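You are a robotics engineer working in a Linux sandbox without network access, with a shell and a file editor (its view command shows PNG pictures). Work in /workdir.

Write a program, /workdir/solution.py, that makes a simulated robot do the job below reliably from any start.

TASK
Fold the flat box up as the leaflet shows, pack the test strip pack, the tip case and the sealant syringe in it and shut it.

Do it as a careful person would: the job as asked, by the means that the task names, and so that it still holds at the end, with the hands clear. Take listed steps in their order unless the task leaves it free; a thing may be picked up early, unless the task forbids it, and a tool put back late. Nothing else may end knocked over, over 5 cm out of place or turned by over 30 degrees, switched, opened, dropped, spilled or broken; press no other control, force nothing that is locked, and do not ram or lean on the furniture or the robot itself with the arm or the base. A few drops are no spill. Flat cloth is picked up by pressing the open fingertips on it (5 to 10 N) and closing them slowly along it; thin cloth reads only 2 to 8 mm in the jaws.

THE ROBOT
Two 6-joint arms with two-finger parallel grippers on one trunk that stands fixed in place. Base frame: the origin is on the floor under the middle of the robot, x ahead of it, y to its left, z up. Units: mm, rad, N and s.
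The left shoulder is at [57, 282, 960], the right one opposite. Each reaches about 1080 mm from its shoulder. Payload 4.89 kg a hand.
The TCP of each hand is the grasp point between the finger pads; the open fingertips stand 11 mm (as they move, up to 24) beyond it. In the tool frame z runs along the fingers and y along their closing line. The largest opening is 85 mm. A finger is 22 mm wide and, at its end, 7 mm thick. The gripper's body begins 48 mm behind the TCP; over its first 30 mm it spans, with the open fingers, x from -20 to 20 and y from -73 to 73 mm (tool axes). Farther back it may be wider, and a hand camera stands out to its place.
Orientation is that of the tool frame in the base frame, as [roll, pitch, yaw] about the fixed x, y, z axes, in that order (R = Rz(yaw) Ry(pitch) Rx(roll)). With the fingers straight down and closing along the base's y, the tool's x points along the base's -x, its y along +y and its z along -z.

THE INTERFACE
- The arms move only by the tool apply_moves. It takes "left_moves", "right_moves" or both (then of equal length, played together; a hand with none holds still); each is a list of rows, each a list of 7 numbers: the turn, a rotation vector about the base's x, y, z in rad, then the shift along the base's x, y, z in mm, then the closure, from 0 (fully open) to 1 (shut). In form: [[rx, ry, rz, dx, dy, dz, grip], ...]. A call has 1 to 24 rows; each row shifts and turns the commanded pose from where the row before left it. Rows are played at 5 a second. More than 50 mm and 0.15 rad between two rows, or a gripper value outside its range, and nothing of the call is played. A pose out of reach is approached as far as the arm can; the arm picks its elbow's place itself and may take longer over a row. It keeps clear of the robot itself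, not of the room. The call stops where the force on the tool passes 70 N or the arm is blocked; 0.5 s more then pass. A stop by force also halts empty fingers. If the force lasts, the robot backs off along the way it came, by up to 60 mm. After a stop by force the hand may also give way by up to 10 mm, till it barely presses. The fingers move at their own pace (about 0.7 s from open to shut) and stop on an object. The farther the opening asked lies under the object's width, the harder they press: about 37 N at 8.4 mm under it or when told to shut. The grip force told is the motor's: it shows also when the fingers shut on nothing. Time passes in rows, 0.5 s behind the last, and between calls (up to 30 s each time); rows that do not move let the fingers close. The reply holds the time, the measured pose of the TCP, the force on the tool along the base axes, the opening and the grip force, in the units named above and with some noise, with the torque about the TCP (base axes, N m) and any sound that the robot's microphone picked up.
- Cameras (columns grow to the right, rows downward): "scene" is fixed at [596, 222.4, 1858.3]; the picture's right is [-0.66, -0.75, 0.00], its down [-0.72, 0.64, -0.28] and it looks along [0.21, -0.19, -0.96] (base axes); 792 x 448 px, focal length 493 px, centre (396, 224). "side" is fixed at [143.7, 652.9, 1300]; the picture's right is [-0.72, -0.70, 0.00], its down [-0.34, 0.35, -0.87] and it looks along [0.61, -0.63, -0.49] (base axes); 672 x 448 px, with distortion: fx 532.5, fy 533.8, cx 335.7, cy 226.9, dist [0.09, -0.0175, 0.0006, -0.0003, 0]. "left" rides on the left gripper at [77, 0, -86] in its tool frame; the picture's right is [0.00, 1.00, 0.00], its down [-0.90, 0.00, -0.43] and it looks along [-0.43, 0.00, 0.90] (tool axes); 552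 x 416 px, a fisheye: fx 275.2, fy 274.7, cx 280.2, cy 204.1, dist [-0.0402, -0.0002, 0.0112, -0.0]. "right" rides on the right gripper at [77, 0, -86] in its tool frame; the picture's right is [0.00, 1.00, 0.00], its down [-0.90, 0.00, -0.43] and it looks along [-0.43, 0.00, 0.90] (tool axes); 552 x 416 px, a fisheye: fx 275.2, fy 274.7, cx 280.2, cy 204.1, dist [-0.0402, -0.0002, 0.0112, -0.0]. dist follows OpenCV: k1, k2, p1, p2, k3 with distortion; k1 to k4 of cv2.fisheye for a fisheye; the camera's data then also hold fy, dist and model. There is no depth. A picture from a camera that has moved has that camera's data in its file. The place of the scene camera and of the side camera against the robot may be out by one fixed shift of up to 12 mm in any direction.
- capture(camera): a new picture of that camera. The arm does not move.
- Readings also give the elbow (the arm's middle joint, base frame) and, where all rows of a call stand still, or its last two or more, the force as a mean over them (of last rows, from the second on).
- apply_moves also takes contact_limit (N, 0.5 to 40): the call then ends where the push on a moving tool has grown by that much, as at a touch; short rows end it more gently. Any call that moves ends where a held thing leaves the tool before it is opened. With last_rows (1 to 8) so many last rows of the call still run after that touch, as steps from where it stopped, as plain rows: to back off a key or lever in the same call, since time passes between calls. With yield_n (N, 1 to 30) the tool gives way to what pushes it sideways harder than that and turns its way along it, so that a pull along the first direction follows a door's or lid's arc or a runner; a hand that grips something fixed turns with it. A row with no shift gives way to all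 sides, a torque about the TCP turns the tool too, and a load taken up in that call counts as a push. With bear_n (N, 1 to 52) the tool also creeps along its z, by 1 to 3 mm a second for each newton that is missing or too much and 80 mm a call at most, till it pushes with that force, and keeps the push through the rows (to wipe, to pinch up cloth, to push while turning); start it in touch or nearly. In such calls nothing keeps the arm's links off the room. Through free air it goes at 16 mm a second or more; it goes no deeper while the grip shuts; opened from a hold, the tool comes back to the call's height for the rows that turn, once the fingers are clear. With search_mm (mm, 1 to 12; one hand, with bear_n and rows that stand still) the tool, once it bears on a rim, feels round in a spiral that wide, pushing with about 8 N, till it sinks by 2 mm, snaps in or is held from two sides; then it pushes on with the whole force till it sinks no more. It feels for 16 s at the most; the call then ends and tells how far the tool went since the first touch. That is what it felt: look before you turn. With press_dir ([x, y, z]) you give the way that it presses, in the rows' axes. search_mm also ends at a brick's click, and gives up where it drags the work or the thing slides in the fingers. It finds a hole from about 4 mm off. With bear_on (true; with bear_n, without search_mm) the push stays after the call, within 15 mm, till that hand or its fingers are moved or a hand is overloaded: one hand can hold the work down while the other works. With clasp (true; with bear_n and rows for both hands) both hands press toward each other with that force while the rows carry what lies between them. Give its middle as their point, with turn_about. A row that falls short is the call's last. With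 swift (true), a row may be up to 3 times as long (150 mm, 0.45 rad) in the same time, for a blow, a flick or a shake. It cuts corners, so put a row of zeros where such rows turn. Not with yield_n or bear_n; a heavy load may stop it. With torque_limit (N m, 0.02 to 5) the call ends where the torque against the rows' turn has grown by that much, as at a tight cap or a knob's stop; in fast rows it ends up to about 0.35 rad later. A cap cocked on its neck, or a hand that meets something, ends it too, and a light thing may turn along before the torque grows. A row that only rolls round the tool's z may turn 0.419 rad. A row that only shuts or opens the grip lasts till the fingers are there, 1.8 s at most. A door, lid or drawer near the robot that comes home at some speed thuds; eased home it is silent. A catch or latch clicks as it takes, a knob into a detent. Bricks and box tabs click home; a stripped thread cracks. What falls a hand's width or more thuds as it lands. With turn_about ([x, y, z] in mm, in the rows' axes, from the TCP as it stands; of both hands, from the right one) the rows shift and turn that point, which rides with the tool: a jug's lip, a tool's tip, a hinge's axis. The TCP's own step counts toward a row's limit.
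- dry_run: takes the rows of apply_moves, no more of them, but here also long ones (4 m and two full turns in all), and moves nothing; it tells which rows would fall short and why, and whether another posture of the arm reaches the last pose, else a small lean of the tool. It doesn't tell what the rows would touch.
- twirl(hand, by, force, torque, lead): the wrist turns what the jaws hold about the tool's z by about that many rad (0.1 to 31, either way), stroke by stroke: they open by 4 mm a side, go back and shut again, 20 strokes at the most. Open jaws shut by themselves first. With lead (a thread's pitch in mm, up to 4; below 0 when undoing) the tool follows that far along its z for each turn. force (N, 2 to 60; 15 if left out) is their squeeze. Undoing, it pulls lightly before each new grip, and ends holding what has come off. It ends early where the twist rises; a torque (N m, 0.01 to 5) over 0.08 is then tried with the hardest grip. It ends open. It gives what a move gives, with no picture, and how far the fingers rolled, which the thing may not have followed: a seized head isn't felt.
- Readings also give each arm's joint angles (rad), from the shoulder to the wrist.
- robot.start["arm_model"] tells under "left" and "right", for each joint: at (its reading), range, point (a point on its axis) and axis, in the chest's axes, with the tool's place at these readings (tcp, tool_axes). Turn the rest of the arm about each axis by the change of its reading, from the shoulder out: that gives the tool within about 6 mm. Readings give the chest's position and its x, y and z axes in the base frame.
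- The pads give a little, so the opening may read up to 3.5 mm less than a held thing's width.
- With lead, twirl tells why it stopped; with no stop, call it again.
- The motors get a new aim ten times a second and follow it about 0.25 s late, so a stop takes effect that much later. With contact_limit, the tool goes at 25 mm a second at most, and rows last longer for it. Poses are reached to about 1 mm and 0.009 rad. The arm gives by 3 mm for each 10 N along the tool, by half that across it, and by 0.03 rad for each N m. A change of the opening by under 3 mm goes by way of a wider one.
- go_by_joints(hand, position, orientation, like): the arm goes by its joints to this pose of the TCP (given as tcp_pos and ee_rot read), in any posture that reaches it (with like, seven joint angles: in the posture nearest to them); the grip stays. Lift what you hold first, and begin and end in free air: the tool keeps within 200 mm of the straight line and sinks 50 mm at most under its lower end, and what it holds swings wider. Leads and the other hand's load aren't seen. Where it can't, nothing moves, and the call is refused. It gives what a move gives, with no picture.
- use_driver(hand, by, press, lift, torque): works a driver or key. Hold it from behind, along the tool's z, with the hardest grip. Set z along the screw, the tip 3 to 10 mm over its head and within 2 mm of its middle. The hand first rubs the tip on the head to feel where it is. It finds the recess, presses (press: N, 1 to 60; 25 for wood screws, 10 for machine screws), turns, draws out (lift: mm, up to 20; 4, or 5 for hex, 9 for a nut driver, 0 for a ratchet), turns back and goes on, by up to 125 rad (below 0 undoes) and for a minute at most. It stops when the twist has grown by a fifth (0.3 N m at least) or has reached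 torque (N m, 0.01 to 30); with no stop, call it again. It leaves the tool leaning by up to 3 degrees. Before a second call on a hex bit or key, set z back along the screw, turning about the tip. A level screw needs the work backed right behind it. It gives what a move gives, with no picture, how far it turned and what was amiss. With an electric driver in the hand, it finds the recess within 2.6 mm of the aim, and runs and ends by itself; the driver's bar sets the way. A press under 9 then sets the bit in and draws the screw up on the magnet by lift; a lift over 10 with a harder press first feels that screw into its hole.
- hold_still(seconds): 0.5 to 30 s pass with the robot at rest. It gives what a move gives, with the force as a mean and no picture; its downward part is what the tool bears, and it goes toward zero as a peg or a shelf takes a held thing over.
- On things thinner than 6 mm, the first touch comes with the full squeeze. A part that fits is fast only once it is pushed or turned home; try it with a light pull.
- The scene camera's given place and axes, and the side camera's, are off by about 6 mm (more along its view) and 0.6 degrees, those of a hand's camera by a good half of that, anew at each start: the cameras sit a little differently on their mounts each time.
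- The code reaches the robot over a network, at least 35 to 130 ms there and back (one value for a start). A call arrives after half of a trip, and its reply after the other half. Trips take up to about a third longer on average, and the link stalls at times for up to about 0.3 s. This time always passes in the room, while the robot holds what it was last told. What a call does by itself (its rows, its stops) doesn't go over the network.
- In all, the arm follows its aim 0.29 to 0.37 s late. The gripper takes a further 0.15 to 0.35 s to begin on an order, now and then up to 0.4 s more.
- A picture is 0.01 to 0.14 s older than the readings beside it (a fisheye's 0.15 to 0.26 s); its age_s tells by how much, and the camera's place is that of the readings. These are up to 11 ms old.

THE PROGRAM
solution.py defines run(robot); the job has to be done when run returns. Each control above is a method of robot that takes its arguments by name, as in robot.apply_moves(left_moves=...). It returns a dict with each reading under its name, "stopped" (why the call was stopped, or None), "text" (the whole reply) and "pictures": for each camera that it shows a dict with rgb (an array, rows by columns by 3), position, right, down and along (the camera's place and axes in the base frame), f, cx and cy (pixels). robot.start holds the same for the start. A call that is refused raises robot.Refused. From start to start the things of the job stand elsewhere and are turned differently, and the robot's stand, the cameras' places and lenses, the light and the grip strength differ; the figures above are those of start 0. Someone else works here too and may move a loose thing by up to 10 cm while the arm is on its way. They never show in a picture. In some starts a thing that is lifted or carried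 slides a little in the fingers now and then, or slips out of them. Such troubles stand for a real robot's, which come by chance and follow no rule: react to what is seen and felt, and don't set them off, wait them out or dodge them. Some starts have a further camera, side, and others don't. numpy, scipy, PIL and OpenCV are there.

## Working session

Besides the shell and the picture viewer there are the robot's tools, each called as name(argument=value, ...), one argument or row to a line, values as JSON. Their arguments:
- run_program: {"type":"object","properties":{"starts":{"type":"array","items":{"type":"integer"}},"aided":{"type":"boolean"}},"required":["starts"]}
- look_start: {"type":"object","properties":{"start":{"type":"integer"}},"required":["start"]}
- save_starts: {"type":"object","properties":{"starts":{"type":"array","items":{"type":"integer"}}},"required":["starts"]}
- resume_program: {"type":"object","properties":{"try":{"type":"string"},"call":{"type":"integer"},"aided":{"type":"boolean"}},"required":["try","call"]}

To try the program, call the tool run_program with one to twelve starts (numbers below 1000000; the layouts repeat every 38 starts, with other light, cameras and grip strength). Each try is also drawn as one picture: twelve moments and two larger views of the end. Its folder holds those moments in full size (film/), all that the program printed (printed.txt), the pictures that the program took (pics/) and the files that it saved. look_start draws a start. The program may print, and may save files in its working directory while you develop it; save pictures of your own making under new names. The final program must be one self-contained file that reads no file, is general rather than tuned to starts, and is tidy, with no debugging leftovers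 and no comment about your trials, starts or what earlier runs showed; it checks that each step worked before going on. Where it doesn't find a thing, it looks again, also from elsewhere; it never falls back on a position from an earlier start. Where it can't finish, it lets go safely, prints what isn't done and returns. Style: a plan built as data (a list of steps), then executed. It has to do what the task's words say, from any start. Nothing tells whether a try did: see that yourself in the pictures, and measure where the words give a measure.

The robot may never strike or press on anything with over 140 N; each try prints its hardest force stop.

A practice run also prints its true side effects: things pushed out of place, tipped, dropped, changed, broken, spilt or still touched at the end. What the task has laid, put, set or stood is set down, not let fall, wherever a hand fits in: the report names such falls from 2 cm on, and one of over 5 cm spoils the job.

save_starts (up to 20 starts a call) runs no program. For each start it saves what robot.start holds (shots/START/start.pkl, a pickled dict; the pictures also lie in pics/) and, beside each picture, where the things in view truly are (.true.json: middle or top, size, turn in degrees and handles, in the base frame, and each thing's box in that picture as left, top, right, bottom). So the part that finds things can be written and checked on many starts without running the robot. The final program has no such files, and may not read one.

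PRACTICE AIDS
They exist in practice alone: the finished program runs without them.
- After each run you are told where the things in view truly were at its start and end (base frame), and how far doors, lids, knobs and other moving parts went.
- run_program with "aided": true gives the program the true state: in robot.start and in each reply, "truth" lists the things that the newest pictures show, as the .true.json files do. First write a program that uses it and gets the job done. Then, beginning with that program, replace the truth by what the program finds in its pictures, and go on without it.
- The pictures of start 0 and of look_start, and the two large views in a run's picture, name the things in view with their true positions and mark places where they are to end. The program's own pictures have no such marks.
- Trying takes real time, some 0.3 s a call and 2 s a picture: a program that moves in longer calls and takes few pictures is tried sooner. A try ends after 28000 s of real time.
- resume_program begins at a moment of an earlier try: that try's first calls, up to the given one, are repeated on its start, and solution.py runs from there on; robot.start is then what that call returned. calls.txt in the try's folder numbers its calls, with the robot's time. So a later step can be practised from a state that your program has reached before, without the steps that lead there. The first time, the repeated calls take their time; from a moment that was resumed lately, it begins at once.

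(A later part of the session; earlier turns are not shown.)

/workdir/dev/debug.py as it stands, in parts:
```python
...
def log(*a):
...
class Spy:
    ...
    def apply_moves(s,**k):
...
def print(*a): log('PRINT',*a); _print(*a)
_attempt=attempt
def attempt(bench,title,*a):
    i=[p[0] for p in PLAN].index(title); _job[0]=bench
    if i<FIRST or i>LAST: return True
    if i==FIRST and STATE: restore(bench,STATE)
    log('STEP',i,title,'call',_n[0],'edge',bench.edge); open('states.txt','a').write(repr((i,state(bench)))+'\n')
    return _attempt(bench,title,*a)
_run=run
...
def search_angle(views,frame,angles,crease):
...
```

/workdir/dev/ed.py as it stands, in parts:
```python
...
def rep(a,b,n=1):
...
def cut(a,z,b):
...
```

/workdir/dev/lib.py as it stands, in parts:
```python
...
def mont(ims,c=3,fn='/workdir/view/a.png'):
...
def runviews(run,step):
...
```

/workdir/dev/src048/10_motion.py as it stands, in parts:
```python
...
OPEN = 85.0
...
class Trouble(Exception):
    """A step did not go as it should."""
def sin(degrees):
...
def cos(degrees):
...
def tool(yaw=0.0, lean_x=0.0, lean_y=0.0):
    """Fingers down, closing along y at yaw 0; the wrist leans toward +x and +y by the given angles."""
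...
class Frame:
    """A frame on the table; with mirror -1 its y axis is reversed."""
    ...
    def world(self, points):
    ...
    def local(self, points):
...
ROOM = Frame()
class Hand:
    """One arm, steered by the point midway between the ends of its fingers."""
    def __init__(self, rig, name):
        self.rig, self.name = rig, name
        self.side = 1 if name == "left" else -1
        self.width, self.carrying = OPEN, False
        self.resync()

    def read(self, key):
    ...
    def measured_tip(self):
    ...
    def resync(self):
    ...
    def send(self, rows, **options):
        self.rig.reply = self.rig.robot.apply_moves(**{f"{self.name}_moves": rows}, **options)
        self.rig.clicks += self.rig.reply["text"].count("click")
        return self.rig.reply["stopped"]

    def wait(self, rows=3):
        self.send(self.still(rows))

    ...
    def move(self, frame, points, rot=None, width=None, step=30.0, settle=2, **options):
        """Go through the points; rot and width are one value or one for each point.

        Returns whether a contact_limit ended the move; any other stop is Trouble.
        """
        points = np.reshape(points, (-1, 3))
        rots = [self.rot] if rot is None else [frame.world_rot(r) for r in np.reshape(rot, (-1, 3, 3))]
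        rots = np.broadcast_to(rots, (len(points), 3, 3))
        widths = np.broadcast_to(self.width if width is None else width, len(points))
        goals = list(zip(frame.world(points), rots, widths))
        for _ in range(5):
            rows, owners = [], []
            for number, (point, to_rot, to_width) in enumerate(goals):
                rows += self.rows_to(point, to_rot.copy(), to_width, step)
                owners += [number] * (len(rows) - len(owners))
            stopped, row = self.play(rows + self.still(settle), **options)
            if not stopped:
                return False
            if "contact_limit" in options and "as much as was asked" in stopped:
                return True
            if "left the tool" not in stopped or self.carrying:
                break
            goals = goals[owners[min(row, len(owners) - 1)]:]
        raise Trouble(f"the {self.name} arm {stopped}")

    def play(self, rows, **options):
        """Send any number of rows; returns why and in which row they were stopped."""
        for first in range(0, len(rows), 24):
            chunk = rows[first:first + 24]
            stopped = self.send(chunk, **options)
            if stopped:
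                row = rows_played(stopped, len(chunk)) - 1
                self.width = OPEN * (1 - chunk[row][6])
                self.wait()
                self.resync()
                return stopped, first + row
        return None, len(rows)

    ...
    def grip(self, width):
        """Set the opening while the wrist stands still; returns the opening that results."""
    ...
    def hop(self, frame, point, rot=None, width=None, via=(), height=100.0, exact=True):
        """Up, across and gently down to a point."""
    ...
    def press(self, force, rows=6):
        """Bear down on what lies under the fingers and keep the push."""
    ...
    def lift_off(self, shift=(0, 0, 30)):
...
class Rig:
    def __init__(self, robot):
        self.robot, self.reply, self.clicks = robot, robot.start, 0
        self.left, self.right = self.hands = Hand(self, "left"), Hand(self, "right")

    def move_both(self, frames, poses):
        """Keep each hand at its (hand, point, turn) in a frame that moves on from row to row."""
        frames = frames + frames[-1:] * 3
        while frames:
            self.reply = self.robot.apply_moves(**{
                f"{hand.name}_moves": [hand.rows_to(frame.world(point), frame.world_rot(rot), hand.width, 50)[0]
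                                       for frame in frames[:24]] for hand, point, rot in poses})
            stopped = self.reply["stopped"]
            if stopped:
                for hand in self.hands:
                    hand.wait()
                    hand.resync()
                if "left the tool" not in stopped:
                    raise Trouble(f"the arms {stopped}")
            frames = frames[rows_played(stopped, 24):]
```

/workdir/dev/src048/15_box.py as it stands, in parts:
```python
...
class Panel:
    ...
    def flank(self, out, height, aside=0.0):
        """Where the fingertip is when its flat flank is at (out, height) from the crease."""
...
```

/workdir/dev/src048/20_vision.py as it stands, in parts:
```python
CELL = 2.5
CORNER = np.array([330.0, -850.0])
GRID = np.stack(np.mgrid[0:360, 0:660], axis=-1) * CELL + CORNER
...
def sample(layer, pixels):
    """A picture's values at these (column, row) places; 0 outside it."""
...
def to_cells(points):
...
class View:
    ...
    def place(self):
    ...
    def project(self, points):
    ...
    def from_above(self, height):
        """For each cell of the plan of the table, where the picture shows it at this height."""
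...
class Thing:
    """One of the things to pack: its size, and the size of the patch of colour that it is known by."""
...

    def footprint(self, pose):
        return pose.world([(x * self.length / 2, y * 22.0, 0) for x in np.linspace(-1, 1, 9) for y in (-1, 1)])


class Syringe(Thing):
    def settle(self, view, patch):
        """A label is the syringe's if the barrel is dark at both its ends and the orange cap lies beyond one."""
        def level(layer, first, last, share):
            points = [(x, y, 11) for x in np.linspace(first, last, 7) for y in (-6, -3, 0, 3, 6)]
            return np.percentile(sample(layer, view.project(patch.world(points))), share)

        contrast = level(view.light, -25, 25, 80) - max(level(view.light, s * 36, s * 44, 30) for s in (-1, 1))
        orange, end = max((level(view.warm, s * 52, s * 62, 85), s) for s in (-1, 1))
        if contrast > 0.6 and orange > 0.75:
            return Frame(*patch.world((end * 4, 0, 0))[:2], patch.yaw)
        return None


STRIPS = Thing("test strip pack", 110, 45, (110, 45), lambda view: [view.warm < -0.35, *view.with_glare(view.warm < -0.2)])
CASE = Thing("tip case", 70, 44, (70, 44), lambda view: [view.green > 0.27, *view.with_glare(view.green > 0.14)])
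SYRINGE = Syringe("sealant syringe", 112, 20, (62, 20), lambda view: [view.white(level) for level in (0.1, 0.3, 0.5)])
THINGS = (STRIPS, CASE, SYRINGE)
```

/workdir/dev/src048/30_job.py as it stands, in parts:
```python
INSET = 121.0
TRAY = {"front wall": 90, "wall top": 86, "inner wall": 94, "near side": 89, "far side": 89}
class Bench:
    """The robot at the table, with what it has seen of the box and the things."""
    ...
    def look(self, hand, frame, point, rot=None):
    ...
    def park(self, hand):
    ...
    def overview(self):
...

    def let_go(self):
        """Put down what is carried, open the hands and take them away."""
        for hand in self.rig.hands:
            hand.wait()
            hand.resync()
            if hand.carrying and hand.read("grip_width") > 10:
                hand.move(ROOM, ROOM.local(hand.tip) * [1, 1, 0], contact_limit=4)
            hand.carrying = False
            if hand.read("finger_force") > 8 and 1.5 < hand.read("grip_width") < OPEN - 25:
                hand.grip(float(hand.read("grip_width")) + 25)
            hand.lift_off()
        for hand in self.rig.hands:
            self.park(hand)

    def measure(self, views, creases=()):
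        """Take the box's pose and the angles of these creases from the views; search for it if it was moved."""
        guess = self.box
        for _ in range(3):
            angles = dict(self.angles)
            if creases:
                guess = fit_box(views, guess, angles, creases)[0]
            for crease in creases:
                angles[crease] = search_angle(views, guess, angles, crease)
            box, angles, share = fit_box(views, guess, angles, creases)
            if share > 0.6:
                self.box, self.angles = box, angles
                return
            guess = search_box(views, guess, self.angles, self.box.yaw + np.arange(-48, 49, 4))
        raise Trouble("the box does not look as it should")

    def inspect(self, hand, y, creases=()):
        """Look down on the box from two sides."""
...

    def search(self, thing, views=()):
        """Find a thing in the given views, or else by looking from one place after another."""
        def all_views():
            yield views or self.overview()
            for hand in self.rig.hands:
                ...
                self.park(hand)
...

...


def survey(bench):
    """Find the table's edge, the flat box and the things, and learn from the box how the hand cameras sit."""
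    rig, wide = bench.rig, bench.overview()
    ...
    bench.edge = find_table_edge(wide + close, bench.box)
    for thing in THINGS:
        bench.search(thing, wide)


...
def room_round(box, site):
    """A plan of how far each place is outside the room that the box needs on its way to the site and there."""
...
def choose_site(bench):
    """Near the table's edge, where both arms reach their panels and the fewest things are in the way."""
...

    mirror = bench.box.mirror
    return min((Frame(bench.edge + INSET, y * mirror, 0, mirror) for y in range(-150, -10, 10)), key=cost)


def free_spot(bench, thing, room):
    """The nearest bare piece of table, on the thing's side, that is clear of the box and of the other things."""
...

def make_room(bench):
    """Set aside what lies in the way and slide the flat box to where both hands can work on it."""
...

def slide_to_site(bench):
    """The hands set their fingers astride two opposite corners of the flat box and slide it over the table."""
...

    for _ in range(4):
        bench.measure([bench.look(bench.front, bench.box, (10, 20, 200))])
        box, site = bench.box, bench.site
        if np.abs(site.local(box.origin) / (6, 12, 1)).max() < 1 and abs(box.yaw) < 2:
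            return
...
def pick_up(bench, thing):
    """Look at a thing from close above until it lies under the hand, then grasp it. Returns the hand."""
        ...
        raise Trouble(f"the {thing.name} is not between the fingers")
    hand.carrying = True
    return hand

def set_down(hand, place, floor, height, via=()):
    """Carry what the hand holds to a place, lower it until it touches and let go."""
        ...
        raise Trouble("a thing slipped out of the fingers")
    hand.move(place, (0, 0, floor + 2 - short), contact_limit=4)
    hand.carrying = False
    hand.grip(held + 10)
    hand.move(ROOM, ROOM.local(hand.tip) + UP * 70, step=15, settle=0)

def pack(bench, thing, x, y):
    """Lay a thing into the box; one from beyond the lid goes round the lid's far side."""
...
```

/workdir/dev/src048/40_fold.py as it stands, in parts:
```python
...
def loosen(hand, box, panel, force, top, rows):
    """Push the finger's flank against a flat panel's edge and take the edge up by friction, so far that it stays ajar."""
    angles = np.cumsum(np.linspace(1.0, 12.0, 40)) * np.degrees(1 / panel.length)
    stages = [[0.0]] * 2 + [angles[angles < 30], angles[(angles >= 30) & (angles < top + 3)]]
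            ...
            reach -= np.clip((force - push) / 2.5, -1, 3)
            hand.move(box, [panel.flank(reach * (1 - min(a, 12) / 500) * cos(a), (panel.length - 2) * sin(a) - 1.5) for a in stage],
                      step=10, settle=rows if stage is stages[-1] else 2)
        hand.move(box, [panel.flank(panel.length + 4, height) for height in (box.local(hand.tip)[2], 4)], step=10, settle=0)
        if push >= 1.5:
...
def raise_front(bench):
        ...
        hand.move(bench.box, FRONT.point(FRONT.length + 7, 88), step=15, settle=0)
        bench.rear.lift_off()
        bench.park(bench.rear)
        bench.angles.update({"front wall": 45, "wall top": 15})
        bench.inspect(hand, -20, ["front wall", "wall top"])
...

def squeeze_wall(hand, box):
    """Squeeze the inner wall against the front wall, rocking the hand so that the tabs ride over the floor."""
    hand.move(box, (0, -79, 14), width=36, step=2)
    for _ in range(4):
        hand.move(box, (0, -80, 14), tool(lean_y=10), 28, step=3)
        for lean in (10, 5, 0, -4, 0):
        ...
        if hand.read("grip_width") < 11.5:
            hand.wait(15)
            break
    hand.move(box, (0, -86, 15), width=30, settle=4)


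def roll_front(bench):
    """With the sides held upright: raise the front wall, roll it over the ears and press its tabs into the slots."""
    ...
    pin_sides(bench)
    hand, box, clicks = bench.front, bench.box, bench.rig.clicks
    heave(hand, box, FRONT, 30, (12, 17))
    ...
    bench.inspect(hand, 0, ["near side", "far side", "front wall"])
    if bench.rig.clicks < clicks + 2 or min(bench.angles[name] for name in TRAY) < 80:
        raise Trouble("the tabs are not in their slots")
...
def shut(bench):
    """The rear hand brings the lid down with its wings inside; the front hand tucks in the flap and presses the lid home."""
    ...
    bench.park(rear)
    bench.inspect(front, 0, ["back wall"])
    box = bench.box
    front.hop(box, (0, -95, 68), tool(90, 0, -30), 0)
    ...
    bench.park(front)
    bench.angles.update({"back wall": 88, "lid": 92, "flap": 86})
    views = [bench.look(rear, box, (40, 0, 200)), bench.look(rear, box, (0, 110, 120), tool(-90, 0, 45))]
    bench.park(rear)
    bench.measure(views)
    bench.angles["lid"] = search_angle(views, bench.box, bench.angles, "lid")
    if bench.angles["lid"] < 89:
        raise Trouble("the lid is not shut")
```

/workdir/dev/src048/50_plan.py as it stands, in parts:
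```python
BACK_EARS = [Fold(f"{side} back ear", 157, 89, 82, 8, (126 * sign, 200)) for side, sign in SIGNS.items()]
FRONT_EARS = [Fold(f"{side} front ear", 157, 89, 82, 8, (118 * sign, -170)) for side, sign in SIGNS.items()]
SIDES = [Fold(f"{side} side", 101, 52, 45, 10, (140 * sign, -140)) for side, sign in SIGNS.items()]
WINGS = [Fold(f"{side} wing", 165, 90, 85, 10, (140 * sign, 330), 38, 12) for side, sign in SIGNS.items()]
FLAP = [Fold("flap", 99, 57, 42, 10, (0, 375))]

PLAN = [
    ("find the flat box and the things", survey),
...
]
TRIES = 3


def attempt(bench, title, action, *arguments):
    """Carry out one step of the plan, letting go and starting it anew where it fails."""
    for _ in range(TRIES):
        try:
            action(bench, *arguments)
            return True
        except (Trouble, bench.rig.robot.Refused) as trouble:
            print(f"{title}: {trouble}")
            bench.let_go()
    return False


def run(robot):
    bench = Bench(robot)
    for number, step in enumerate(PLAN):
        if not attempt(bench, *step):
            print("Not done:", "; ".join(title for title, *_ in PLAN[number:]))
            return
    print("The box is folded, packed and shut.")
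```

View /workdir/runs/048_start86/film.png

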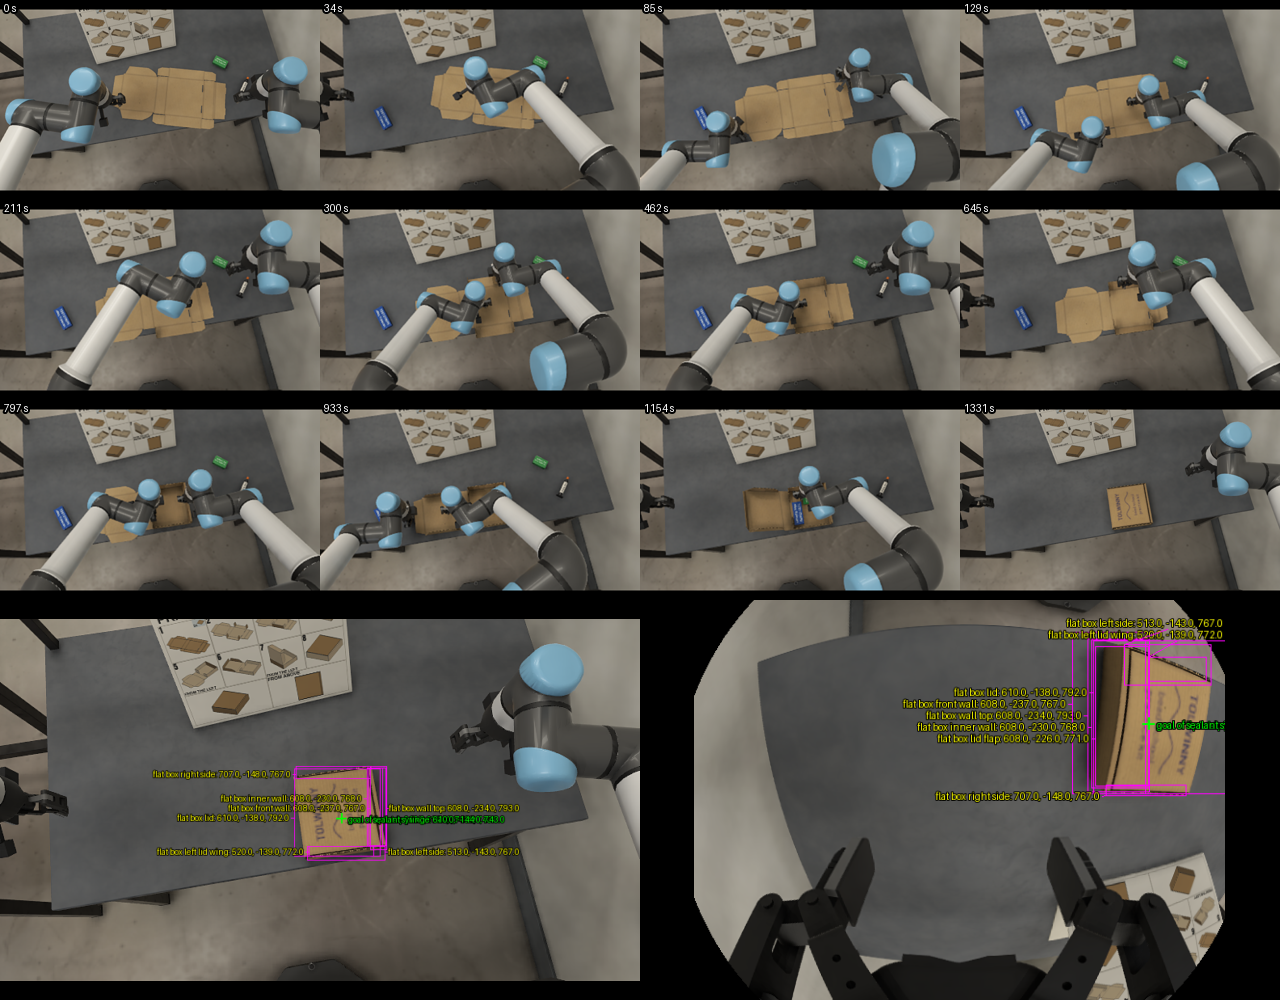

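```bash
cd /workdir && for s in 86 88 77; do dev/st 048_start$s 6 'WT=|click|FIT|ANG| 3[0-9] w0' | sed -E 's/ [0-9]+s / /; s/ [LR][BF]E=[0-9]+//g' | tr -s ' ' | tr '\n' '|' | cut -c1-1900; echo; done; grep -hE 'WT=' runs/048_start86/log.txt | tail -2
```

```text
== 048_start86|FIT#274 614.4 -150.6 -1.6 q0.89 true (613, -150, 741, -1, 0)|ANG near side 93.0|ANG far side 91.0|#303 r 0,-98,91 F -1,-1,-1 w0 box=(614,-150,742,-2,1) WT=12 FW=88 |#304 r 0,-68,84 F 1,-5,2 w0 box=(614,-150,745,-1,2) IW=12 WT=35 BW=2 FW=91 |#305 r -0,-54,67 F 0,-3,2 w0 box=(614,-147,741,-1,0) WT=60 BW=0 |#306 r -1,-60,68 F 0,0,3 w12 IW=10 WT=62 |#307 r -1,-66,67 F -1,1,3 w25 WT=64 |#310 r -1,-78,38 F -1,0,3 w49 WT=80 IW=39 |#311 r -2,-79,15 F 0,1,3 w49 IW=44 WT=98 |#314 r -1,-79,14 F -2,-5,6 w14 box=(615,-138,742,-1,0) IW=108 WT=72 |#315 r -1,-78,14 F -1,2,3 w11 box=(615,-139,742,-1,0) IW=110 WT=70 |#318 r -0,-83,13 F -1,-0,-1 w9 box=(616,-144,742,-1,0) WT=72 |#320 r -0,-83,14 F -1,1,-0 w30 box=(615,-144,741,-1,0) IW=105 WT=74 |#325 r -0,-86,55 F 1,1,3 w0 WT=76 IW=103 |#326 r -0,-86,53 F -7,1,32 w0 box=(616,-144,741,-1,0) WT=83 IW=96 !! heard: click, click|FIT#338 616.4 -142.9 -1.3 q0.98 {'near side': 90, 'far side': 91, 'front wall': 88} true (615, -144, 741, -1, 0)|ANG near side 88.0|ANG far side 90.0|ANG front wall 88.0|FIT#338 616.5 -142.9 -1.2 q0.98 {'near side': 90, 'far side': 91, 'front wall': 88} true (615, -144, 741, -1, 0)|

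== 048_start88|FIT#234 618.5 -92.3 -0.1 q0.86 true (616, -92, 741, 0, 0)|ANG near side 94.0|ANG far side 91.0|#261 r -0,-99,93 F -0,-1,-0 w0 box=(617,-93,742,0,0) IW=3 WT=11 FW=88 |#262 r 1,-69,86 F 1,-4,2 w0 box=(618,-92,744,0,1) IW=12 WT=32 BW=2 FW=91 |#263 r 1,-56,69 F -2,1,3 w0 box=(618,-91,741,0,0) WT=59 BW=0 |#264 r 1,-61,69 F 1,0,2 w12 IW=10 WT=61 |#265 r 0,-66,68 F -1,0,3 w24 WT=63 |#268 r 0,-79,41 F -3,0,5 w48 WT=73 IW=42 |#269 r 1,-82,17 F 0,1,3 w48 IW=44 WT=98 |#272 r 1,-82,16 F -0,-4,5 w14 box=(618,-83,742,0,0) IW=110 WT=70 |#274 r 0,-83,15 F -1,2,-1 w9 box=(617,-85,741,0,0) IW=112 WT=68 |#276 r 1,-84,14 F -1,-4,2 w9 box=(618,-87,741,0,0) IW=110 WT=70 |#285 r 0,-87,54 F -9,-1,37 w0 box=(618,-86,741,0,0) WT=73 IW=106 |#295 r 0,-83,14 F -1,6,4 w11 box=(617,-84,742,0,0) IW=109 WT=71 |#297 r -0,-88,14 F -2,1,1 w10 box=(617,-91,741,0,0) IW=111 WT=69 |#298 r 0,-87,13 F -2,-2,1 w9 box=(618,-90,742,0,0) IW=109 WT=71 |#300 r 0,-87,14 F 1,0,-0 w30 box=(618,-89,741,0,0) IW=106 WT=73 |#306 r -0,-86,55 F 0,0,1 w0 WT=75 IW=104 |#307 r -0,-85,53 F -9,1,37 w0 WT=94 IW=85 !! heard: click, click|FIT#319 618.6 -87.9 0.1 q0.96 {'near side': 90, 'far side': 92, 'front wall': 88} true (617, -89, 741, 0, 0)|ANG near side 89.0|ANG far side 91.0|ANG front wall 88.0|FIT#319 618.5 -87.8 0.1 q0.96 {'near side': 90, 'far side': 92, 'front wall': 88} true (617, -89, 741, 0, 0)|

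== 048_start77|FIT#254 567.2 58.5 0.6 q0.92 true (566, 60, 741, -180, 0)|ANG near side 92.0|ANG far side 92.0|#283 l -3,-69,85 F -1,-5,1 w0 box=(564,60,744,-179,2) IW=12 WT=33 BW=2 |#284 l -2,-56,68 F -0,-1,4 w0 box=(565,54,741,-179,0) WT=58 BW=0 |#285 l -2,-61,68 F 2,0,3 w12 IW=10 WT=60 |#289 l -1,-79,43 F 1,-0,6 w49 WT=72 IW=42 |#290 l -1,-82,17 F -0,1,3 w49 WT=98 IW=47 |#293 l -1,-81,15 F -1,-1,4 w27 box=(565,55,742,-180,1) IW=80 WT=83 |#294 l -1,-84,15 F 1,-4,3 w11 box=(565,52,741,-179,0) IW=111 WT=69 |#297 l -2,-85,15 F -0,-3,1 w9 box=(564,54,741,-179,0) IW=107 WT=73 |#299 l -2,-84,15 F 0,1,0 w30 box=(564,53,741,-179,0) IW=104 WT=75 |#306 l 1,-86,53 F -9,-1,35 w0 box=(565,53,741,-179,0) WT=86 IW=93 !! heard: click, click|FIT#319 564.1 51.6 1.1 q0.96 {'near side': 90, 'far side': 91, 'front wall': 89} true (565, 53, 741, -179, 0)|ANG near side 89.0|ANG far side 90.0|ANG front wall 89.0|FIT#319 564.1 51.6 1.1 q0.96 {'near side': 90, 'far side': 91, 'front wall': 89} true (565, 53, 741, -179, 0)|

#325 785s r -0,-86,55 F 1,1,3 w0 WT=76 IW=103 
#326 790s r -0,-86,53 F -7,1,32 w0 box=(616,-144,741,-1,0) WT=83 IW=96 !! heard: click, click
```

```bash
cd /workdir && cat > dev/jumps.py <<'E'
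import re,glob,sys,numpy as np
for d in sorted(glob.glob(f'/workdir/runs/{sys.argv[1]}*')):
    last={}; out=[]; step=0
    for l in open(d+'/log.txt'):
        if l.startswith('STEP'): step=l.split()[1]
        for n,v in re.findall(r' (\w+)=\(([-0-9,]+)\)',l):
            v=np.array(eval(v)); w=re.search(r' w(\d+)',l)
            if n in last and np.hypot(*(v-last[n])[:2])>12 and v[2]<756 and last[n][2]<756 and not (n=='box' and step in '16'):
                out.append(f'S{step} {l.split(" F ")[0]} {n} {v[:2]-last[n][:2]} {v[3]-last[n][3]}')
            last[n]=v
    if out: print(d[-12:],out)
E
python3 dev/jumps.py '04[1348]' | cut -c1-260
```

```text
/044_start46 ['S11 #629 1598s r 37,-510,5 syringe [-73  54] 1']
/048_start82 ['S10 #450 1090s r -40,-457,60 case [17 66] -2']
```

```bash
cd /workdir && cat > dev/x.py <<'E'
exec(open('dev/ed.py').read())
# motion
rep('import re\nfrom typing import NamedTuple','import re\nfrom contextlib import suppress\nfrom typing import Callable, NamedTuple')
rep('self.width, self.carrying = OPEN, False','self.width, self.load_from = OPEN, None')
rep('"left the tool" not in stopped or self.carrying','"left the tool" not in stopped or self.load_from')
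cut('        self.rig.reply = self.rig.robot.apply_moves(','    def wait(','''        return self.rig.apply(**{f"{self.name}_moves": rows}, **options)

''')
rep('''self.robot, self.reply, self.clicks = robot, robot.start, 0
        self.left, self.right = self.hands = Hand(self, "left"), Hand(self, "right")
''','''self.robot, self.reply, self.heard_click = robot, robot.start, False
        self.left, self.right = self.hands = Hand(self, "left"), Hand(self, "right")

    def apply(self, **arguments):
        """Move the arms; returns why they were stopped, or None."""
        try:
            self.reply = self.robot.apply_moves(**arguments)
        except self.robot.Refused as refusal:
            raise Trouble(f"a move was refused: {refusal}") from refusal
        self.heard_click |= "click" in self.reply["text"]
        return self.reply["stopped"]
''')
rep('self.reply = self.robot.apply_moves(**{\n','stopped = self.apply(**{\n')
rep('''            stopped = self.reply["stopped"]
            if stopped:''','''            if stopped:''')
# bench
cut('    def let_go(self):','    def measure(','''    def let_go(self):
        """Put back what is carried, open the hands and take them away."""
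        for hand in self.rig.hands:
            with suppress(Trouble):
                hand.wait()
                hand.resync()
                if hand.load_from and hand.read("grip_width") > 10:
                    set_down(hand, hand.load_from, 0.0, 220)
            hand.load_from = None
            with suppress(Trouble):
                if hand.read("finger_force") > 8 and 1.5 < hand.read("grip_width") < OPEN - 25:
                    hand.move(ROOM, ROOM.local(hand.tip) * [1, 1, 0], contact_limit=4)
                    hand.grip(float(hand.read("grip_width")) + 25)
                hand.lift_off()
        for hand in self.rig.hands:
            with suppress(Trouble):
                self.park(hand)

''')
rep('''    def search(self, thing, views=()):''','''    def is_packed(self, thing):
        return np.abs(self.box.local(thing.footprint(self.places[thing])) / (95, 88, 1)).max() <= 1

    def search(self, thing, views=()):''')
rep('''    for thing in THINGS:
        bench.search(thing, wide)
''','''

def find_things(bench):
    views = bench.overview()
    for thing in THINGS:
        bench.search(thing, views)
''')
rep("Find the table's edge, the flat box and the things, and","Find the table's edge and the flat box, and")
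cut('def make_room(bench):','def slide_to_site','''def set_aside(bench):
    """Move the things that lie in the box's way."""
    room = room_round(bench.box, bench.site)
    for thing in THINGS:
        if sample(room, to_cells(thing.footprint(bench.places[thing]))).min() < 0:
            spot = free_spot(bench, thing, room)
            hand = pick_up(bench, thing)
            set_down(hand, spot, 0.0, 40)
            bench.search(thing, [bench.view(hand.name)])
            bench.park(hand)


def plan_site(bench):
    bench.site = choose_site(bench)


''')
rep('''def plan_site(bench):
    bench.site = choose_site(bench)


''','')
rep('    return min((Frame(bench.edge + INSET,','    bench.site = min((Frame(bench.edge + INSET,')
rep('''    for _ in range(4):
        bench.measure([bench.look(bench.front, bench.box, (10, 20, 200))])
        box, site = bench.box, bench.site
''','''    for _ in range(5):
        expected = bench.box
        bench.measure([bench.look(bench.front, bench.box, (10, 20, 200))])
        box, site = bench.box, bench.site
        if np.linalg.norm(box.origin - expected.origin) > 30:
            raise Trouble("the flat box is not where it was left")
''')
rep('    hand.carrying = True\n','    hand.load_from = place\n')
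rep('''    hand.move(place, (0, 0, floor + 2 - short), contact_limit=4)
    hand.carrying = False
''','''    if hand.move(place, (0, 0, floor + 2 - short), contact_limit=4) and place.local(hand.tip)[2] > floor + 32:
        raise Trouble("something is in the way of the thing in the hand")
    hand.load_from = None
''')
cut('def pack(bench','','''def place_in_box(bench, thing, x, y):
    """The place nearest to the planned one that leaves the fingers room beside what is packed already."""
    def cost(place):
        gaps = [np.linalg.norm(thing.spine(place)[:, None] - other.spine(at), axis=2).min() - (thing.width + other.width) / 2
                for other, at in bench.places.items() if other is not thing]
        return np.linalg.norm(box.local(place.origin) - (x, y, 0)) + 20 * max(0, 8 - min(gaps))

    box, limit = bench.box, 82 - thing.length / 2
    return min((Frame(*box.world((u, v, 0))[:2], box.yaw) for u in np.linspace(-limit, limit, 27) for v in range(-46, 55, 2)), key=cost)


def pack(bench, thing, x, y):
    """Lay a thing into the box; one from beyond the lid goes round the lid's far side."""
    try:
        hand = pick_up(bench, thing)
    except Trouble:
        if not bench.is_packed(thing):
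            raise
        bench.let_go()
        return
    start = bench.box.local(hand.tip)[1]
    via = bench.box.world([(170, start, 0), (170, 150, 0)]) if start > 150 else ()
    set_down(hand, place_in_box(bench, thing, x, y), 3.0, 110 if len(via) else 76, via)
    view = bench.look(hand, bench.box, (30, 0, 200))
    bench.measure([view], ["back wall"])
    bench.search(thing, [view])
    if not bench.is_packed(thing):
        raise Trouble(f"the {thing.name} does not lie in the box")


''')
rep('''    def footprint(self, pose):''','''    def spine(self, pose):
        return pose.world([(x * (self.length - self.width) / 2, 0, 0) for x in np.linspace(-1, 1, 9)])

    def footprint(self, pose):''')
# fold
rep('''            hand.move(box, [panel.flank(reach * (1 - min(a, 12) / 500) * cos(a), (panel.length - 2) * sin(a) - 1.5) for a in stage],
                      step=10, settle=rows if stage is stages[-1] else 2)
''','''            hand.move(box, [on_edge(angle) for angle in stage], step=10, settle=rows if stage is stages[-1] else 2)
''')
rep('''    angles = np.cumsum(np.linspace(1.0, 12.0, 40))''','''    def on_edge(angle):
        give = np.interp(angle, (0, 12, 28, 46), (0, 0.024, 0.03, 0.07))
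        return panel.flank(reach * (1 - give) * cos(angle), (panel.length - 2) * sin(angle) - 1.5)

    angles = np.cumsum(np.linspace(1.0, 12.0, 40))''')
rep('''            hand.wait(15)
            break
    hand.move(box, (0, -86, 15), width=30, settle=4)
''','''            hand.wait(15)
            break
    wall = box.local(hand.measured_tip())[1]
    hand.move(box, (0, wall, 15), width=30, settle=4)
    return wall
''')
rep('so that the tabs ride over the floor."""','so that the tabs ride over the floor.\n\n    Returns where along y the wall then stands.\n    """')
rep('hand, box, clicks = bench.front, bench.box, bench.rig.clicks','hand, box = bench.front, bench.box')
cut('        squeeze_wall(hand, box)\n','    bench.rear.lift_off()\n    bench.park(bench.rear)\n    bench.angles.update(TRAY)','''        wall = squeeze_wall(hand, box)
        hand.hop(box, (0, wall, 64), tool(90), 0, height=75)
        hand.move(box, (0, wall, 55), step=2)
        hand.press(35, rows=22)
        hand.lift_off()
        if bench.rig.heard_click:
            break
        hand.hop(box, (0, wall + 2, 15), width=36, height=80)
''')
rep('if bench.rig.clicks < clicks + 2 or','if not bench.rig.heard_click or')
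rep('''    bench.inspect(front, 0, ["back wall"])
    box = bench.box''','''    bench.inspect(front, 0, ["back wall", "lid"])
    box = bench.box''')
rep('''    bench.angles.update({"back wall": 88, "lid": 92, "flap": 86})
    views = [bench.look(rear, box, (40, 0, 200)), bench.look(rear, box, (0, 110, 120), tool(-90, 0, 45))]
    bench.park(rear)
    bench.measure(views)
''','''    bench.angles.update({"back wall": 88, "lid": 92, "flap": 86})
    views = [bench.look(rear, box, (40, 0, 270))]
    if search_angle(views, box, bench.angles, "back wall") < 75:
        bench.angles.update({"back wall": 48, "lid": 48, "flap": 57})
        raise Trouble("the lid has sprung open")
    views += [bench.look(rear, box, (0, 110, 120), tool(-90, 0, 45))]
    bench.park(rear)
    bench.measure(views)
''')
cut('PLAN = [','','''TRIES = 3


class Step(NamedTuple):
    """A step of the plan. Its action checks its own result; the remedies are run before it is tried again."""
    title: str
    action: Callable
    arguments: tuple = ()
    remedies: tuple = ()


CLEAR = (find_things, set_aside)
CLEAR_AND_SLIDE = (*CLEAR, slide_to_site)

PLAN = [
    Step("find the flat box", survey),
    Step("find the things", find_things),
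    Step("choose where to fold", choose_site),
    Step("set aside what lies in the way", set_aside, (), (find_things,)),
    Step("slide the flat box into place", slide_to_site, (), CLEAR),
    Step("fold up the back ears", fold_up, ("rear", -60, 35, 0, BACK_EARS), CLEAR_AND_SLIDE),
    Step("fold up the front ears", fold_up, ("front", 70, 35, 0, FRONT_EARS), CLEAR_AND_SLIDE),
    Step("fold up the sides", fold_up, ("front", 70, 35, 0, SIDES), CLEAR_AND_SLIDE),
    Step("fold up the front wall", raise_front, (), CLEAR),
    Step("roll the front wall over into its slots", roll_front),
    Step("fold up the lid's wings and flap", fold_up, ("rear", 150, 45, 250, WINGS + FLAP), CLEAR),
    Step("fold up the back wall", raise_back, (), CLEAR),
    Step("pack the test strip pack", pack, (STRIPS, -26, 54)),
    Step("pack the tip case", pack, (CASE, 47, 3)),
    Step("pack the sealant syringe", pack, (SYRINGE, -20, -40)),
    Step("shut the lid", shut),
]


def attempt(bench, step):
    """Carry out one step of the plan, letting go and starting it anew where it fails."""
    for failures in range(TRIES):
        try:
            for remedy in step.remedies if failures else ():
                remedy(bench)
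            step.action(bench, *step.arguments)
            return True
        except Trouble as trouble:
            print(f"{step.title}: {trouble}")
            bench.let_go()
    return False


def run(robot):
    bench = Bench(robot)
    for number, step in enumerate(PLAN):
        if not attempt(bench, step):
            print("Not done:", "; ".join(left.title for left in PLAN[number:]))
            return
    print("The box is folded, packed and shut.")
''')
rep(']\n\nTRIES = 3',']\nTRIES = 3')
s=open('dev/debug.py').read()
s=s.replace('def attempt(bench,title,*a):\n','def attempt(bench,step):\n    title=step.title\n').replace('_attempt(bench,title,*a)','_attempt(bench,step)')
open('dev/debug.py','w').write(s)
E
python3 dev/x.py
dev/mk && python3 dev/mock.py 0 | tail -5; dev/st 048_start91 9 . | sed -E 's/ [0-9]+s / /' | tr -s ' ' | tr '\n' '|' | cut -c1-1500
```

```text
== 048_start91|STEP 9 pack the test strip pack call 377 edge 501.25|#378 r 41,3,240 F 1,0,0 w85 |#379 r 52,-410,241 F 0,0,1 w85 |#380 l 77,480,240 F 1,-1,-0 w85 |#381 l 77,479,91 F -0,-0,0 w85 |#382 l 76,481,89 F 0,-1,1 w85 |#383 l 76,481,90 F -1,-0,0 w85 |#384 cap left |#385 l 75,481,60 F 1,-0,-1 w65 |#386 l 75,481,5 F 0,0,0 w65 |#387 l 75,481,5 F 0,0,-1 w45 pack=(704,458,749,-74,0) |#388 l 75,481,3 F 0,1,0 w45 |#389 l 75,481,111 F 0,0,-2 w45 pack=(703,458,857,-74,0) |#390 l 38,86,111 F -1,0,-1 w45 pack=(655,65,857,-1,0) |#391 l -27,54,111 F -0,-1,-1 w45 pack=(589,35,857,-1,0) |#392 l -27,54,110 F 0,0,-2 w45 pack=(589,35,856,-1,0) |#393 l -25,54,6 F -1,-1,-1 w45 pack=(590,36,752,-1,0) !! stopped in row 5 (left hand): the force on the tool change|#394 l -25,54,6 F 0,-0,-1 w45 pack=(590,36,753,-1,0) |#395 l -25,54,10 F 0,-1,-0 w56 pack=(590,36,752,-1,0) |#396 l -25,54,79 F -0,0,-0 w56 |#397 l -25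,54,199 F 1,-0,0 w56 |#398 l 29,-0,199 F 0,-0,-0 w85 |#399 cap left |FIT#399 613.7 -18.3 -1.9 q0.99 {'back wall': 34} true (612, -20, 741, -2, 0)|ANG back wall 35.0|FIT#399 613.7 -18.3 -1.9 q0.99 {'back wall': 34} true (612, -20, 741, -2, 0)|Traceback (most recent call last):
  File "/workdir/dev/mock.py", line 26, in <module>
    try: st[1](b,*st[2:])
         ~~~~~^^^^^^^^^^^
TypeError: survey() takes 1 positional argument but 3 were given
```

```bash
cd /workdir && sed -i 's/st\[1\](b,\*st\[2:\])/st[1](b,*st[2])/' dev/mock.py && cat > dev/x.py <<'E'
exec(open('dev/ed.py').read())
rep('bench.search(thing, [bench.view(hand.name)])','bench.search(thing, [bench.look(hand, spot, (0, 0, 120))])')
E
python3 dev/x.py; dev/mk && python3 dev/mock.py 0 | tail -4
cat > dev/x1.txt <<'E'
FIRST=12
_sd=set_down; _drops=[((170,250,110),20),None,((10,-15,76),35),None,((0,-135,76),60),None]
def set_down(hand,place,floor,height,via=()):
    d=_drops.pop(0) if _drops else None
    if not d: return _sd(hand,place,floor,height,via)
    b=_job[0].box
    hand.hop(b,d[0],tool(d[1]),via=[b.local(p) for p in via[:1]],height=height); hand.grip(85); hand.grip(0)
    raise Trouble('TEST drop')
_mv=Hand.move; _skip=[1]
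def move(self,frame,points,*a,**k):
    b=_job[0]; p=np.reshape(points,(-1,3))
    if _skip and self is b.front and b.is_packed(SYRINGE) and self.width==0 and k.get('step')==4 and p[-1][1]<-80:
        if p[-1][2]<62: _skip.pop()
        return False
    return _mv(self,frame,points,*a,**k)
Hand.move=move
E
X="$(cat dev/x1.txt)" dev/mk 048_start91 9
```

```text
pack the tip case 421 931 861
  trouble the sealant syringe does not lie in the box
pack the sealant syringe 441 964 764
shut the lid 485 1073 865/workdir/runs/048_start91 call 377
```

resume_program(
  try="048_start91",
  call=377,
  aided=true,
)

```text
start 91: the program ran to its end; ended at 1318 s after 182 calls; force stops 0; side effects: none; picture: runs/049_start91/film.png
truly, at the start (base frame, mm): flat box middle [698.0, -18.0, 741.0], turned -31.0 degrees; test strip pack middle [703.0, 458.0, 749.0], turned -74.0 degrees; flat box inside top [699.0, -16.0, 743.0], turned -31.0 degrees; tip case middle [832.0, -266.0, 750.0], turned 172.0 degrees; sealant syringe middle [736.0, -371.0, 750.0], turned -177.0 degrees; flat box inner wall middle [607.0, -167.0, 741.0], turned to -0.0 degrees (shut 90.0, open 0.0); flat box wall top middle [622.0, -143.0, 741.0], turned to -0.0 degrees (shut 90.0, open 0.0); flat box front wall middle [637.0, -118.0, 741.0], turned to -0.0 degrees (shut 90.0, open 0.0); flat box left front ear middle [533.0, -55.0, 741.0], turned to -0.0 degrees (shut 90.0, open 0.0); flat box right front ear middle [741.0, -182.0, 741.0], turned to -0.0 degrees (shut 90.0, open 0.0); flat box left back ear middle [655.0, 145.0, 741.0], turned to 0.0 degrees (shut 90.0, open 0.0); flat box left lid wing middle [723.0, 239.0, 741.0], turned to 0.0 degrees (shut 90.0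, open 0.0); flat box left side middle [594.0, 46.0, 741.0], turned to 0.0 degrees (shut 90.0, open 0.0); flat box right side middle [803.0, -81.0, 741.0], turned to 0.0 degrees (shut 90.0, open 0.0); flat box lid middle [817.0, 178.0, 741.0], turned to 0.0 degrees (shut 90.0, open 0.0); flat box back wall middle [759.0, 82.0, 741.0], turned to -0.0 degrees (shut 90.0, open 0.0)
truly, at the end (base frame, mm): flat box middle [612.0, -19.0, 741.0], turned -2.0 degrees; test strip pack middle [585.0, 36.0, 752.0], turned -1.0 degrees; flat box inside top [612.0, -18.0, 743.0], turned -2.0 degrees; tip case middle [658.0, -17.0, 753.0], turned 178.0 degrees; sealant syringe middle [650.0, -250.0, 750.0], turned 101.0 degrees; flat box lid flap middle [620.0, 273.0, 868.0], turned to 54.1 degrees (shut 90.0, open 0.0); flat box right lid wing middle [710.0, 184.0, 826.0], turned to 89.7 degrees (shut 90.0, open 0.0); flat box lid middle [618.0, 193.0, 807.0], turned to -1.5 degrees (shut 90.0, open 0.0); flat box left lid wing middle [527.0, 190.0, 826.0], turned to 93.5 degrees (shut 90.0, open 0.0); flat box wall top middle [609.0, -108.0, 792.0], turned to 90.8 degrees (shut 90.0, open 0.0); flat box right front ear middle [677.0, -110.0, 767.0], turned to 89.6 degrees (shut 90.0, open 0.0); flat box front wall middle [609.0, -111.0, 767.0], turned to 89.4 degrees (shut 90.0, open 0.0); flat box inner wall middle [609.0, -104.0, 767.0], turned to 88.4 degrees (shut 90.0, open 0.0); flat box left front ear middle [542.0, -106.0, 767.0], turned to 89.6 degrees (shut 90.0, open 0.0); flat box back wall middle [615.0, 94.0, 754.0], turned to 29.2 degrees (shut 90.0, open 0.0); flat box right back ear middle [683.0, 67.0, 767.0], turned to 90.3 degrees (shut 90.0, open 0.0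)
truly, parts that move: flat box inner wall turns from 90 (shut) to 0 (open) degrees: -0 at the start, -0.4 to 108.3 on the way, 88.4 at the end; flat box wall top turns from 90 (shut) to 0 (open) degrees: -0 at the start, -0 to 98 on the way, 90.8 at the end; flat box front wall turns from 90 (shut) to 0 (open) degrees: -0 at the start, -0 to 93.3 on the way, 89.4 at the end; flat box left front ear turns from 90 (shut) to 0 (open) degrees: -0 at the start, -0 to 157.3 on the way, 89.6 at the end; flat box right front ear turns from 90 (shut) to 0 (open) degrees: -0 at the start, -0 to 156.4 on the way, 89.6 at the end; flat box left back ear turns from 90 (shut) to 0 (open) degrees: 0 at the start, 0 to 155.4 on the way, 90 at the end; flat box left lid wing turns from 90 (shut) to 0 (open) degrees: 0 at the start, -0.2 to 161.1 on the way, 93.5 at the end; flat box left side turns from 90 (shut) to 0 (open) degrees: 0 at the start, 0 to 92 on the way, 89.2 at the end
pack the test strip pack: TEST drop
pack the tip case: TEST drop
pack the sealant syringe: TEST drop
pack the sealant syringe: the sealant syringe is not to be seen
pack the sealant syringe: the sealant syringe is not to be seen
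Not done: pack the sealant syringe; shut the lid
```

```bash
cd /workdir && dev/st 049 14 'syringe=|cap|PRINT' | tr '\n' '|' | cut -c1-900; ls runs/049*/pics/*.png | tail -22 | xargs -n1 basename | tr '\n' ' '; cat > dev/x.py <<'E'
exec(open('/workdir/dev/lib.py').read())
V,s=runviews('049',14)
V=[v for v in V[-10:] if v.fisheye and v.picture['position'][1]<0][:3]
ims=[]
for v in V:
    u,w=v.project(np.array([650,-250,750.])).astype(int); im=v.picture['rgb'][...,::-1]
    print(u,w,SYRINGE.spot(v,s['edge'])); im=cv2.copyMakeBorder(im,90,90,90,90,0); ims.append(cv2.resize(im[w:w+180,u:u+180],None,fx=2,fy=2))
mont(ims,3)
E
python3 dev/x.py
```

```text
== 049_start91|#483 cap right |#485 cap right |#488 1178s r 136,-354,5 F 1,-0,0 w20 syringe=(737,-371,750,-177,0) |#490 1182s r 136,-355,77 F -0,1,-0 w20 syringe=(737,-372,821,-177,0) |#491 1187s r 1,-134,77 F 0,-1,-0 w20 syringe=(606,-158,821,-32,0) |#492 1189s r -1,-136,75 F -0,0,0 w20 syringe=(604,-160,820,-32,0) |#493 1190s r 0,-135,76 F 1,-0,0 w20 syringe=(605,-159,821,-32,0) |#494 1193s r 0,-135,89 F -0,0,1 w85 syringe=(650,-250,750,101,180) |PRINT pack the sealant syringe: TEST drop|#505 cap right |#508 cap left |#509 cap right |#511 cap left |#513 cap left |#515 cap left |#518 cap right |#520 cap right |#522 cap right |#524 cap scene |PRINT pack the sealant syringe: the sealant syringe is not to be seen|#534 cap right |#537 cap left |#538 cap right |#540 cap left |#542 cap left |#544 cap left |#547 cap right |#549 cap right |#551 cap right |#553 cap scene |PRINT pack the sealant 
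541_right.png 543_right.png 564_right.png 567_left.png 568_right.png 570_left.png 572_left.png 574_left.png 577_right.png 579_right.png 581_right.png 583_scene.png 593_right.png 596_left.png 597_right.png 599_left.png 601_left.png 603_left.png 606_right.png 608_right.png 610_right.png 612_scene.png 155 21 None
412 150 None
486 114 None
```

View /workdir/view/a.png

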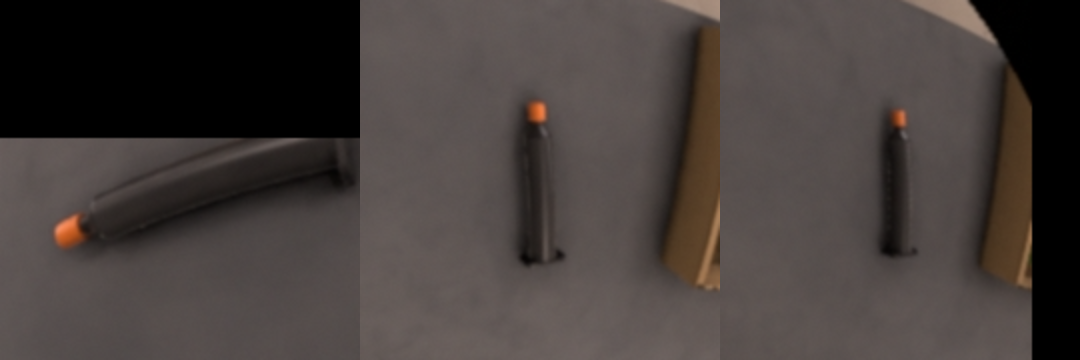

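```bash
cd /workdir && cat > dev/x.py <<'E'
exec(open('dev/ed.py').read())
rep('''class Syringe(Thing):
''','''class Syringe(Thing):
    def spot(self, view, edge):
        return super().spot(view, edge) or self.spot_by_cap(view, edge)

    def spot_by_cap(self, view, edge):
        """With its label turned down, the syringe shows as a dark bar that ends in an orange cap."""
        def darkness(pose):
            points = [[(x, y, 11) for y in (-17, -7, -4, 4, 7, 17)] for x in range(-45, 36, 5)]
            light = sample(view.light, view.project(pose.world(points)))
            return np.percentile(light[:, (0, -1)].min(axis=1) - light[:, 1:-1].mean(axis=1), 20)

        pixels = view.from_above(11.0)
        orange = (sample(view.warm, pixels) > 1.15) & (sample(view.light, pixels) > -0.3) & (GRID[..., 0] > edge - 40)
        _, _, stats, middles = cv2.connectedComponentsWithStats(orange.astype(np.uint8))
        caps = middles[(stats[:, 4] > 4) & (stats[:, 4] < 70), ::-1] * CELL + CORNER
        poses = [Frame(x - 51 * cos(yaw), y - 51 * sin(yaw), yaw) for x, y in caps for yaw in range(0, 360, 2)]
        best = max(poses, key=darkness, default=None)
        return (3.0 - darkness(best), best) if best and darkness(best) > 0.15 else None

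''')
E
python3 dev/x.py; cat > dev/x.py <<'E'
exec(open('/workdir/dev/lib.py').read())
import re,collections
def truth(run):
    T={};cur=None
    for l in open(glob.glob(f'/workdir/runs/{run}*/log.txt')[0]):
        m=re.search(r'syringe=\(([-0-9,]+)\)',l)
        if m: cur=eval(m.group(1)); T[len(T)]=cur
    return [t for t in T.values() if t[2]<756]
for run,st in [('049',14)]+[(f'048_start{k}',12) for k in (77,79,82,83,85,86,88)]+[(f'044_start{k}',12) for k in (42,46,51,73,75)]:
    V,s=runviews(run,st); T=np.array(truth(run)); good=[];bad=[];lab=0;t0=time.time()
    for v in V:
        r=SYRINGE.spot_by_cap(v,s['edge']); lab+=bool(Thing.spot(SYRINGE,v,s['edge']))
        if r:
            d=np.hypot(T[:,0]-r[1].x,T[:,1]-r[1].y); k=d.argmin()
            (good if d[k]<20 else bad).append((round(float(3-r[0]),2),int(d[k]),int((r[1].yaw-T[k,3])%180-90)))
    print(run,len(V),'label',lab,'good',len(good),np.median(np.abs(good),axis=0) if good else '','bad',bad[:6],round((time.time()-t0)/len(V),2))
E
python3 dev/x.py
```

```text
049 38 label 9 good 8 [0.3 5.5 3. ] bad [] 0.04
048_start77 48 label 14 good 0  bad [] 0.03
048_start79 47 label 23 good 0  bad [] 0.03
048_start82 50 label 29 good 0  bad [(0.26, 96, 49)] 0.03
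048_start83 49 label 25 good 0  bad [] 0.03
048_start85 46 label 27 good 0  bad [] 0.03
048_start86 48 label 28 good 0  bad [] 0.03
048_start88 45 label 26 good 0  bad [] 0.03
044_start42 62 label 13 good 0  bad [] 0.03
044_start46 63 label 18 good 0  bad [] 0.02
044_start51 48 label 24 good 0  bad [] 0.03
044_start73 62 label 35 good 0  bad [] 0.03
044_start75 47 label 27 good 0  bad [] 0.04
```

```bash
cd /workdir && cat > dev/x.py <<'E'
exec(open('/workdir/dev/lib.py').read())
for run,st in [(f'048_start{k}',12) for k in (77,79,82,83,85,86,88,91)]+[(f'044_start{k}',12) for k in (42,46,51,73,75)]:
    V,s=runviews(run,st); o=[]
    for v in V:
        r=Thing.spot(SYRINGE,v,s['edge'])
        if r and v.fisheye and r[0]<0.8:
            px=v.from_above(11.); W=sample(v.warm,px); L=sample(v.light,px); near=np.linalg.norm(GRID-r[1].origin[:2],axis=2)<62
            k=np.argmax(W[near]); o.append((W[near][k]*10,L[near][k]*10,((W>1.15)&(L>-.3)&near).sum(),np.median(W[W>.45])*10))
    print(run[-2:],np.median(o,axis=0),end=' ')
E
python3 dev/x.py; sed -i 's/^_sd=set_down; _drops=.*/_sd=set_down; _drops=[((0,-135,76),60),None]/; s/^FIRST=12/pass/' dev/x1.txt; X="$(cat dev/x1.txt)" dev/mk 049 14
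```

```text
77 [15.   0.9 10.   5.3] 79 [12.6  0.8  6.5  5.3] 82 [12.5  2.1  4.   5.3] 83 [12.4  0.5  5.   5.2] 85 [11.5 -0.3  1.   5. ] 86 [12.   1.1  2.   5.2] 88 [11.5  0.3  1.   5. ] 91 [13.8  0.5  5.5  5.1] 42 [14.2 -0.8 10.   5.2] 46 [11.9 -1.2  1.   5.4] 51 [13.2 -1.   7.   5.3] 73 [11.6  0.1  2.   5.1] 75 [13.9  0.1  7.   5.2] /workdir/runs/049_start91 call 479
```

```bash
cd /workdir && sed -i 's/sample(view.warm, pixels) > 1.15/sample(view.warm, pixels) > 0.85/' src/20_vision.py && cat > dev/x.py <<'E'
exec(open('/workdir/dev/lib.py').read())
import re
def truth(run):
    return [t for t in map(eval,re.findall(r'syringe=\(([-0-9,]+)\)',open(glob.glob(f'/workdir/runs/{run}*/log.txt')[0]).read())) if t[2]<756]
for run,st in [('049',14)]+[(f'048_start{k}',12) for k in (77,79,82,83,85,86,88)]+[(f'044_start{k}',12) for k in (42,46,51,73,75)]:
    V,s=runviews(run,st); T=np.array(truth(run)); good=[];bad=[]
    for v in V:
        r=None if Thing.spot(SYRINGE,v,s['edge']) else SYRINGE.spot_by_cap(v,s['edge'])
        if r:
            d=np.hypot(T[:,0]-r[1].x,T[:,1]-r[1].y); k=d.argmin()
            (good if d[k]<20 else bad).append((round(float(3-r[0]),2),int(d[k]),int((r[1].yaw-T[k,3])%180-90)))
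    if good or bad: print(run,'good',good,'bad',bad[:6])
E
python3 dev/x.py; X="$(cat dev/x1.txt)" dev/mk 049 14
```

```text
049 good [(0.47, 9, -9), (0.38, 9, -9), (0.43, 10, -9), (0.15, 2, -1), (0.22, 5, 1), (0.52, 6, -5), (0.39, 8, -9), (0.46, 9, -9), (0.15, 2, -1), (0.21, 5, 1)] bad []
048_start82 good [] bad [(0.26, 95, 47)]
048_start83 good [] bad [(0.17, 913, -17)]/workdir/runs/049_start91 call 479
```

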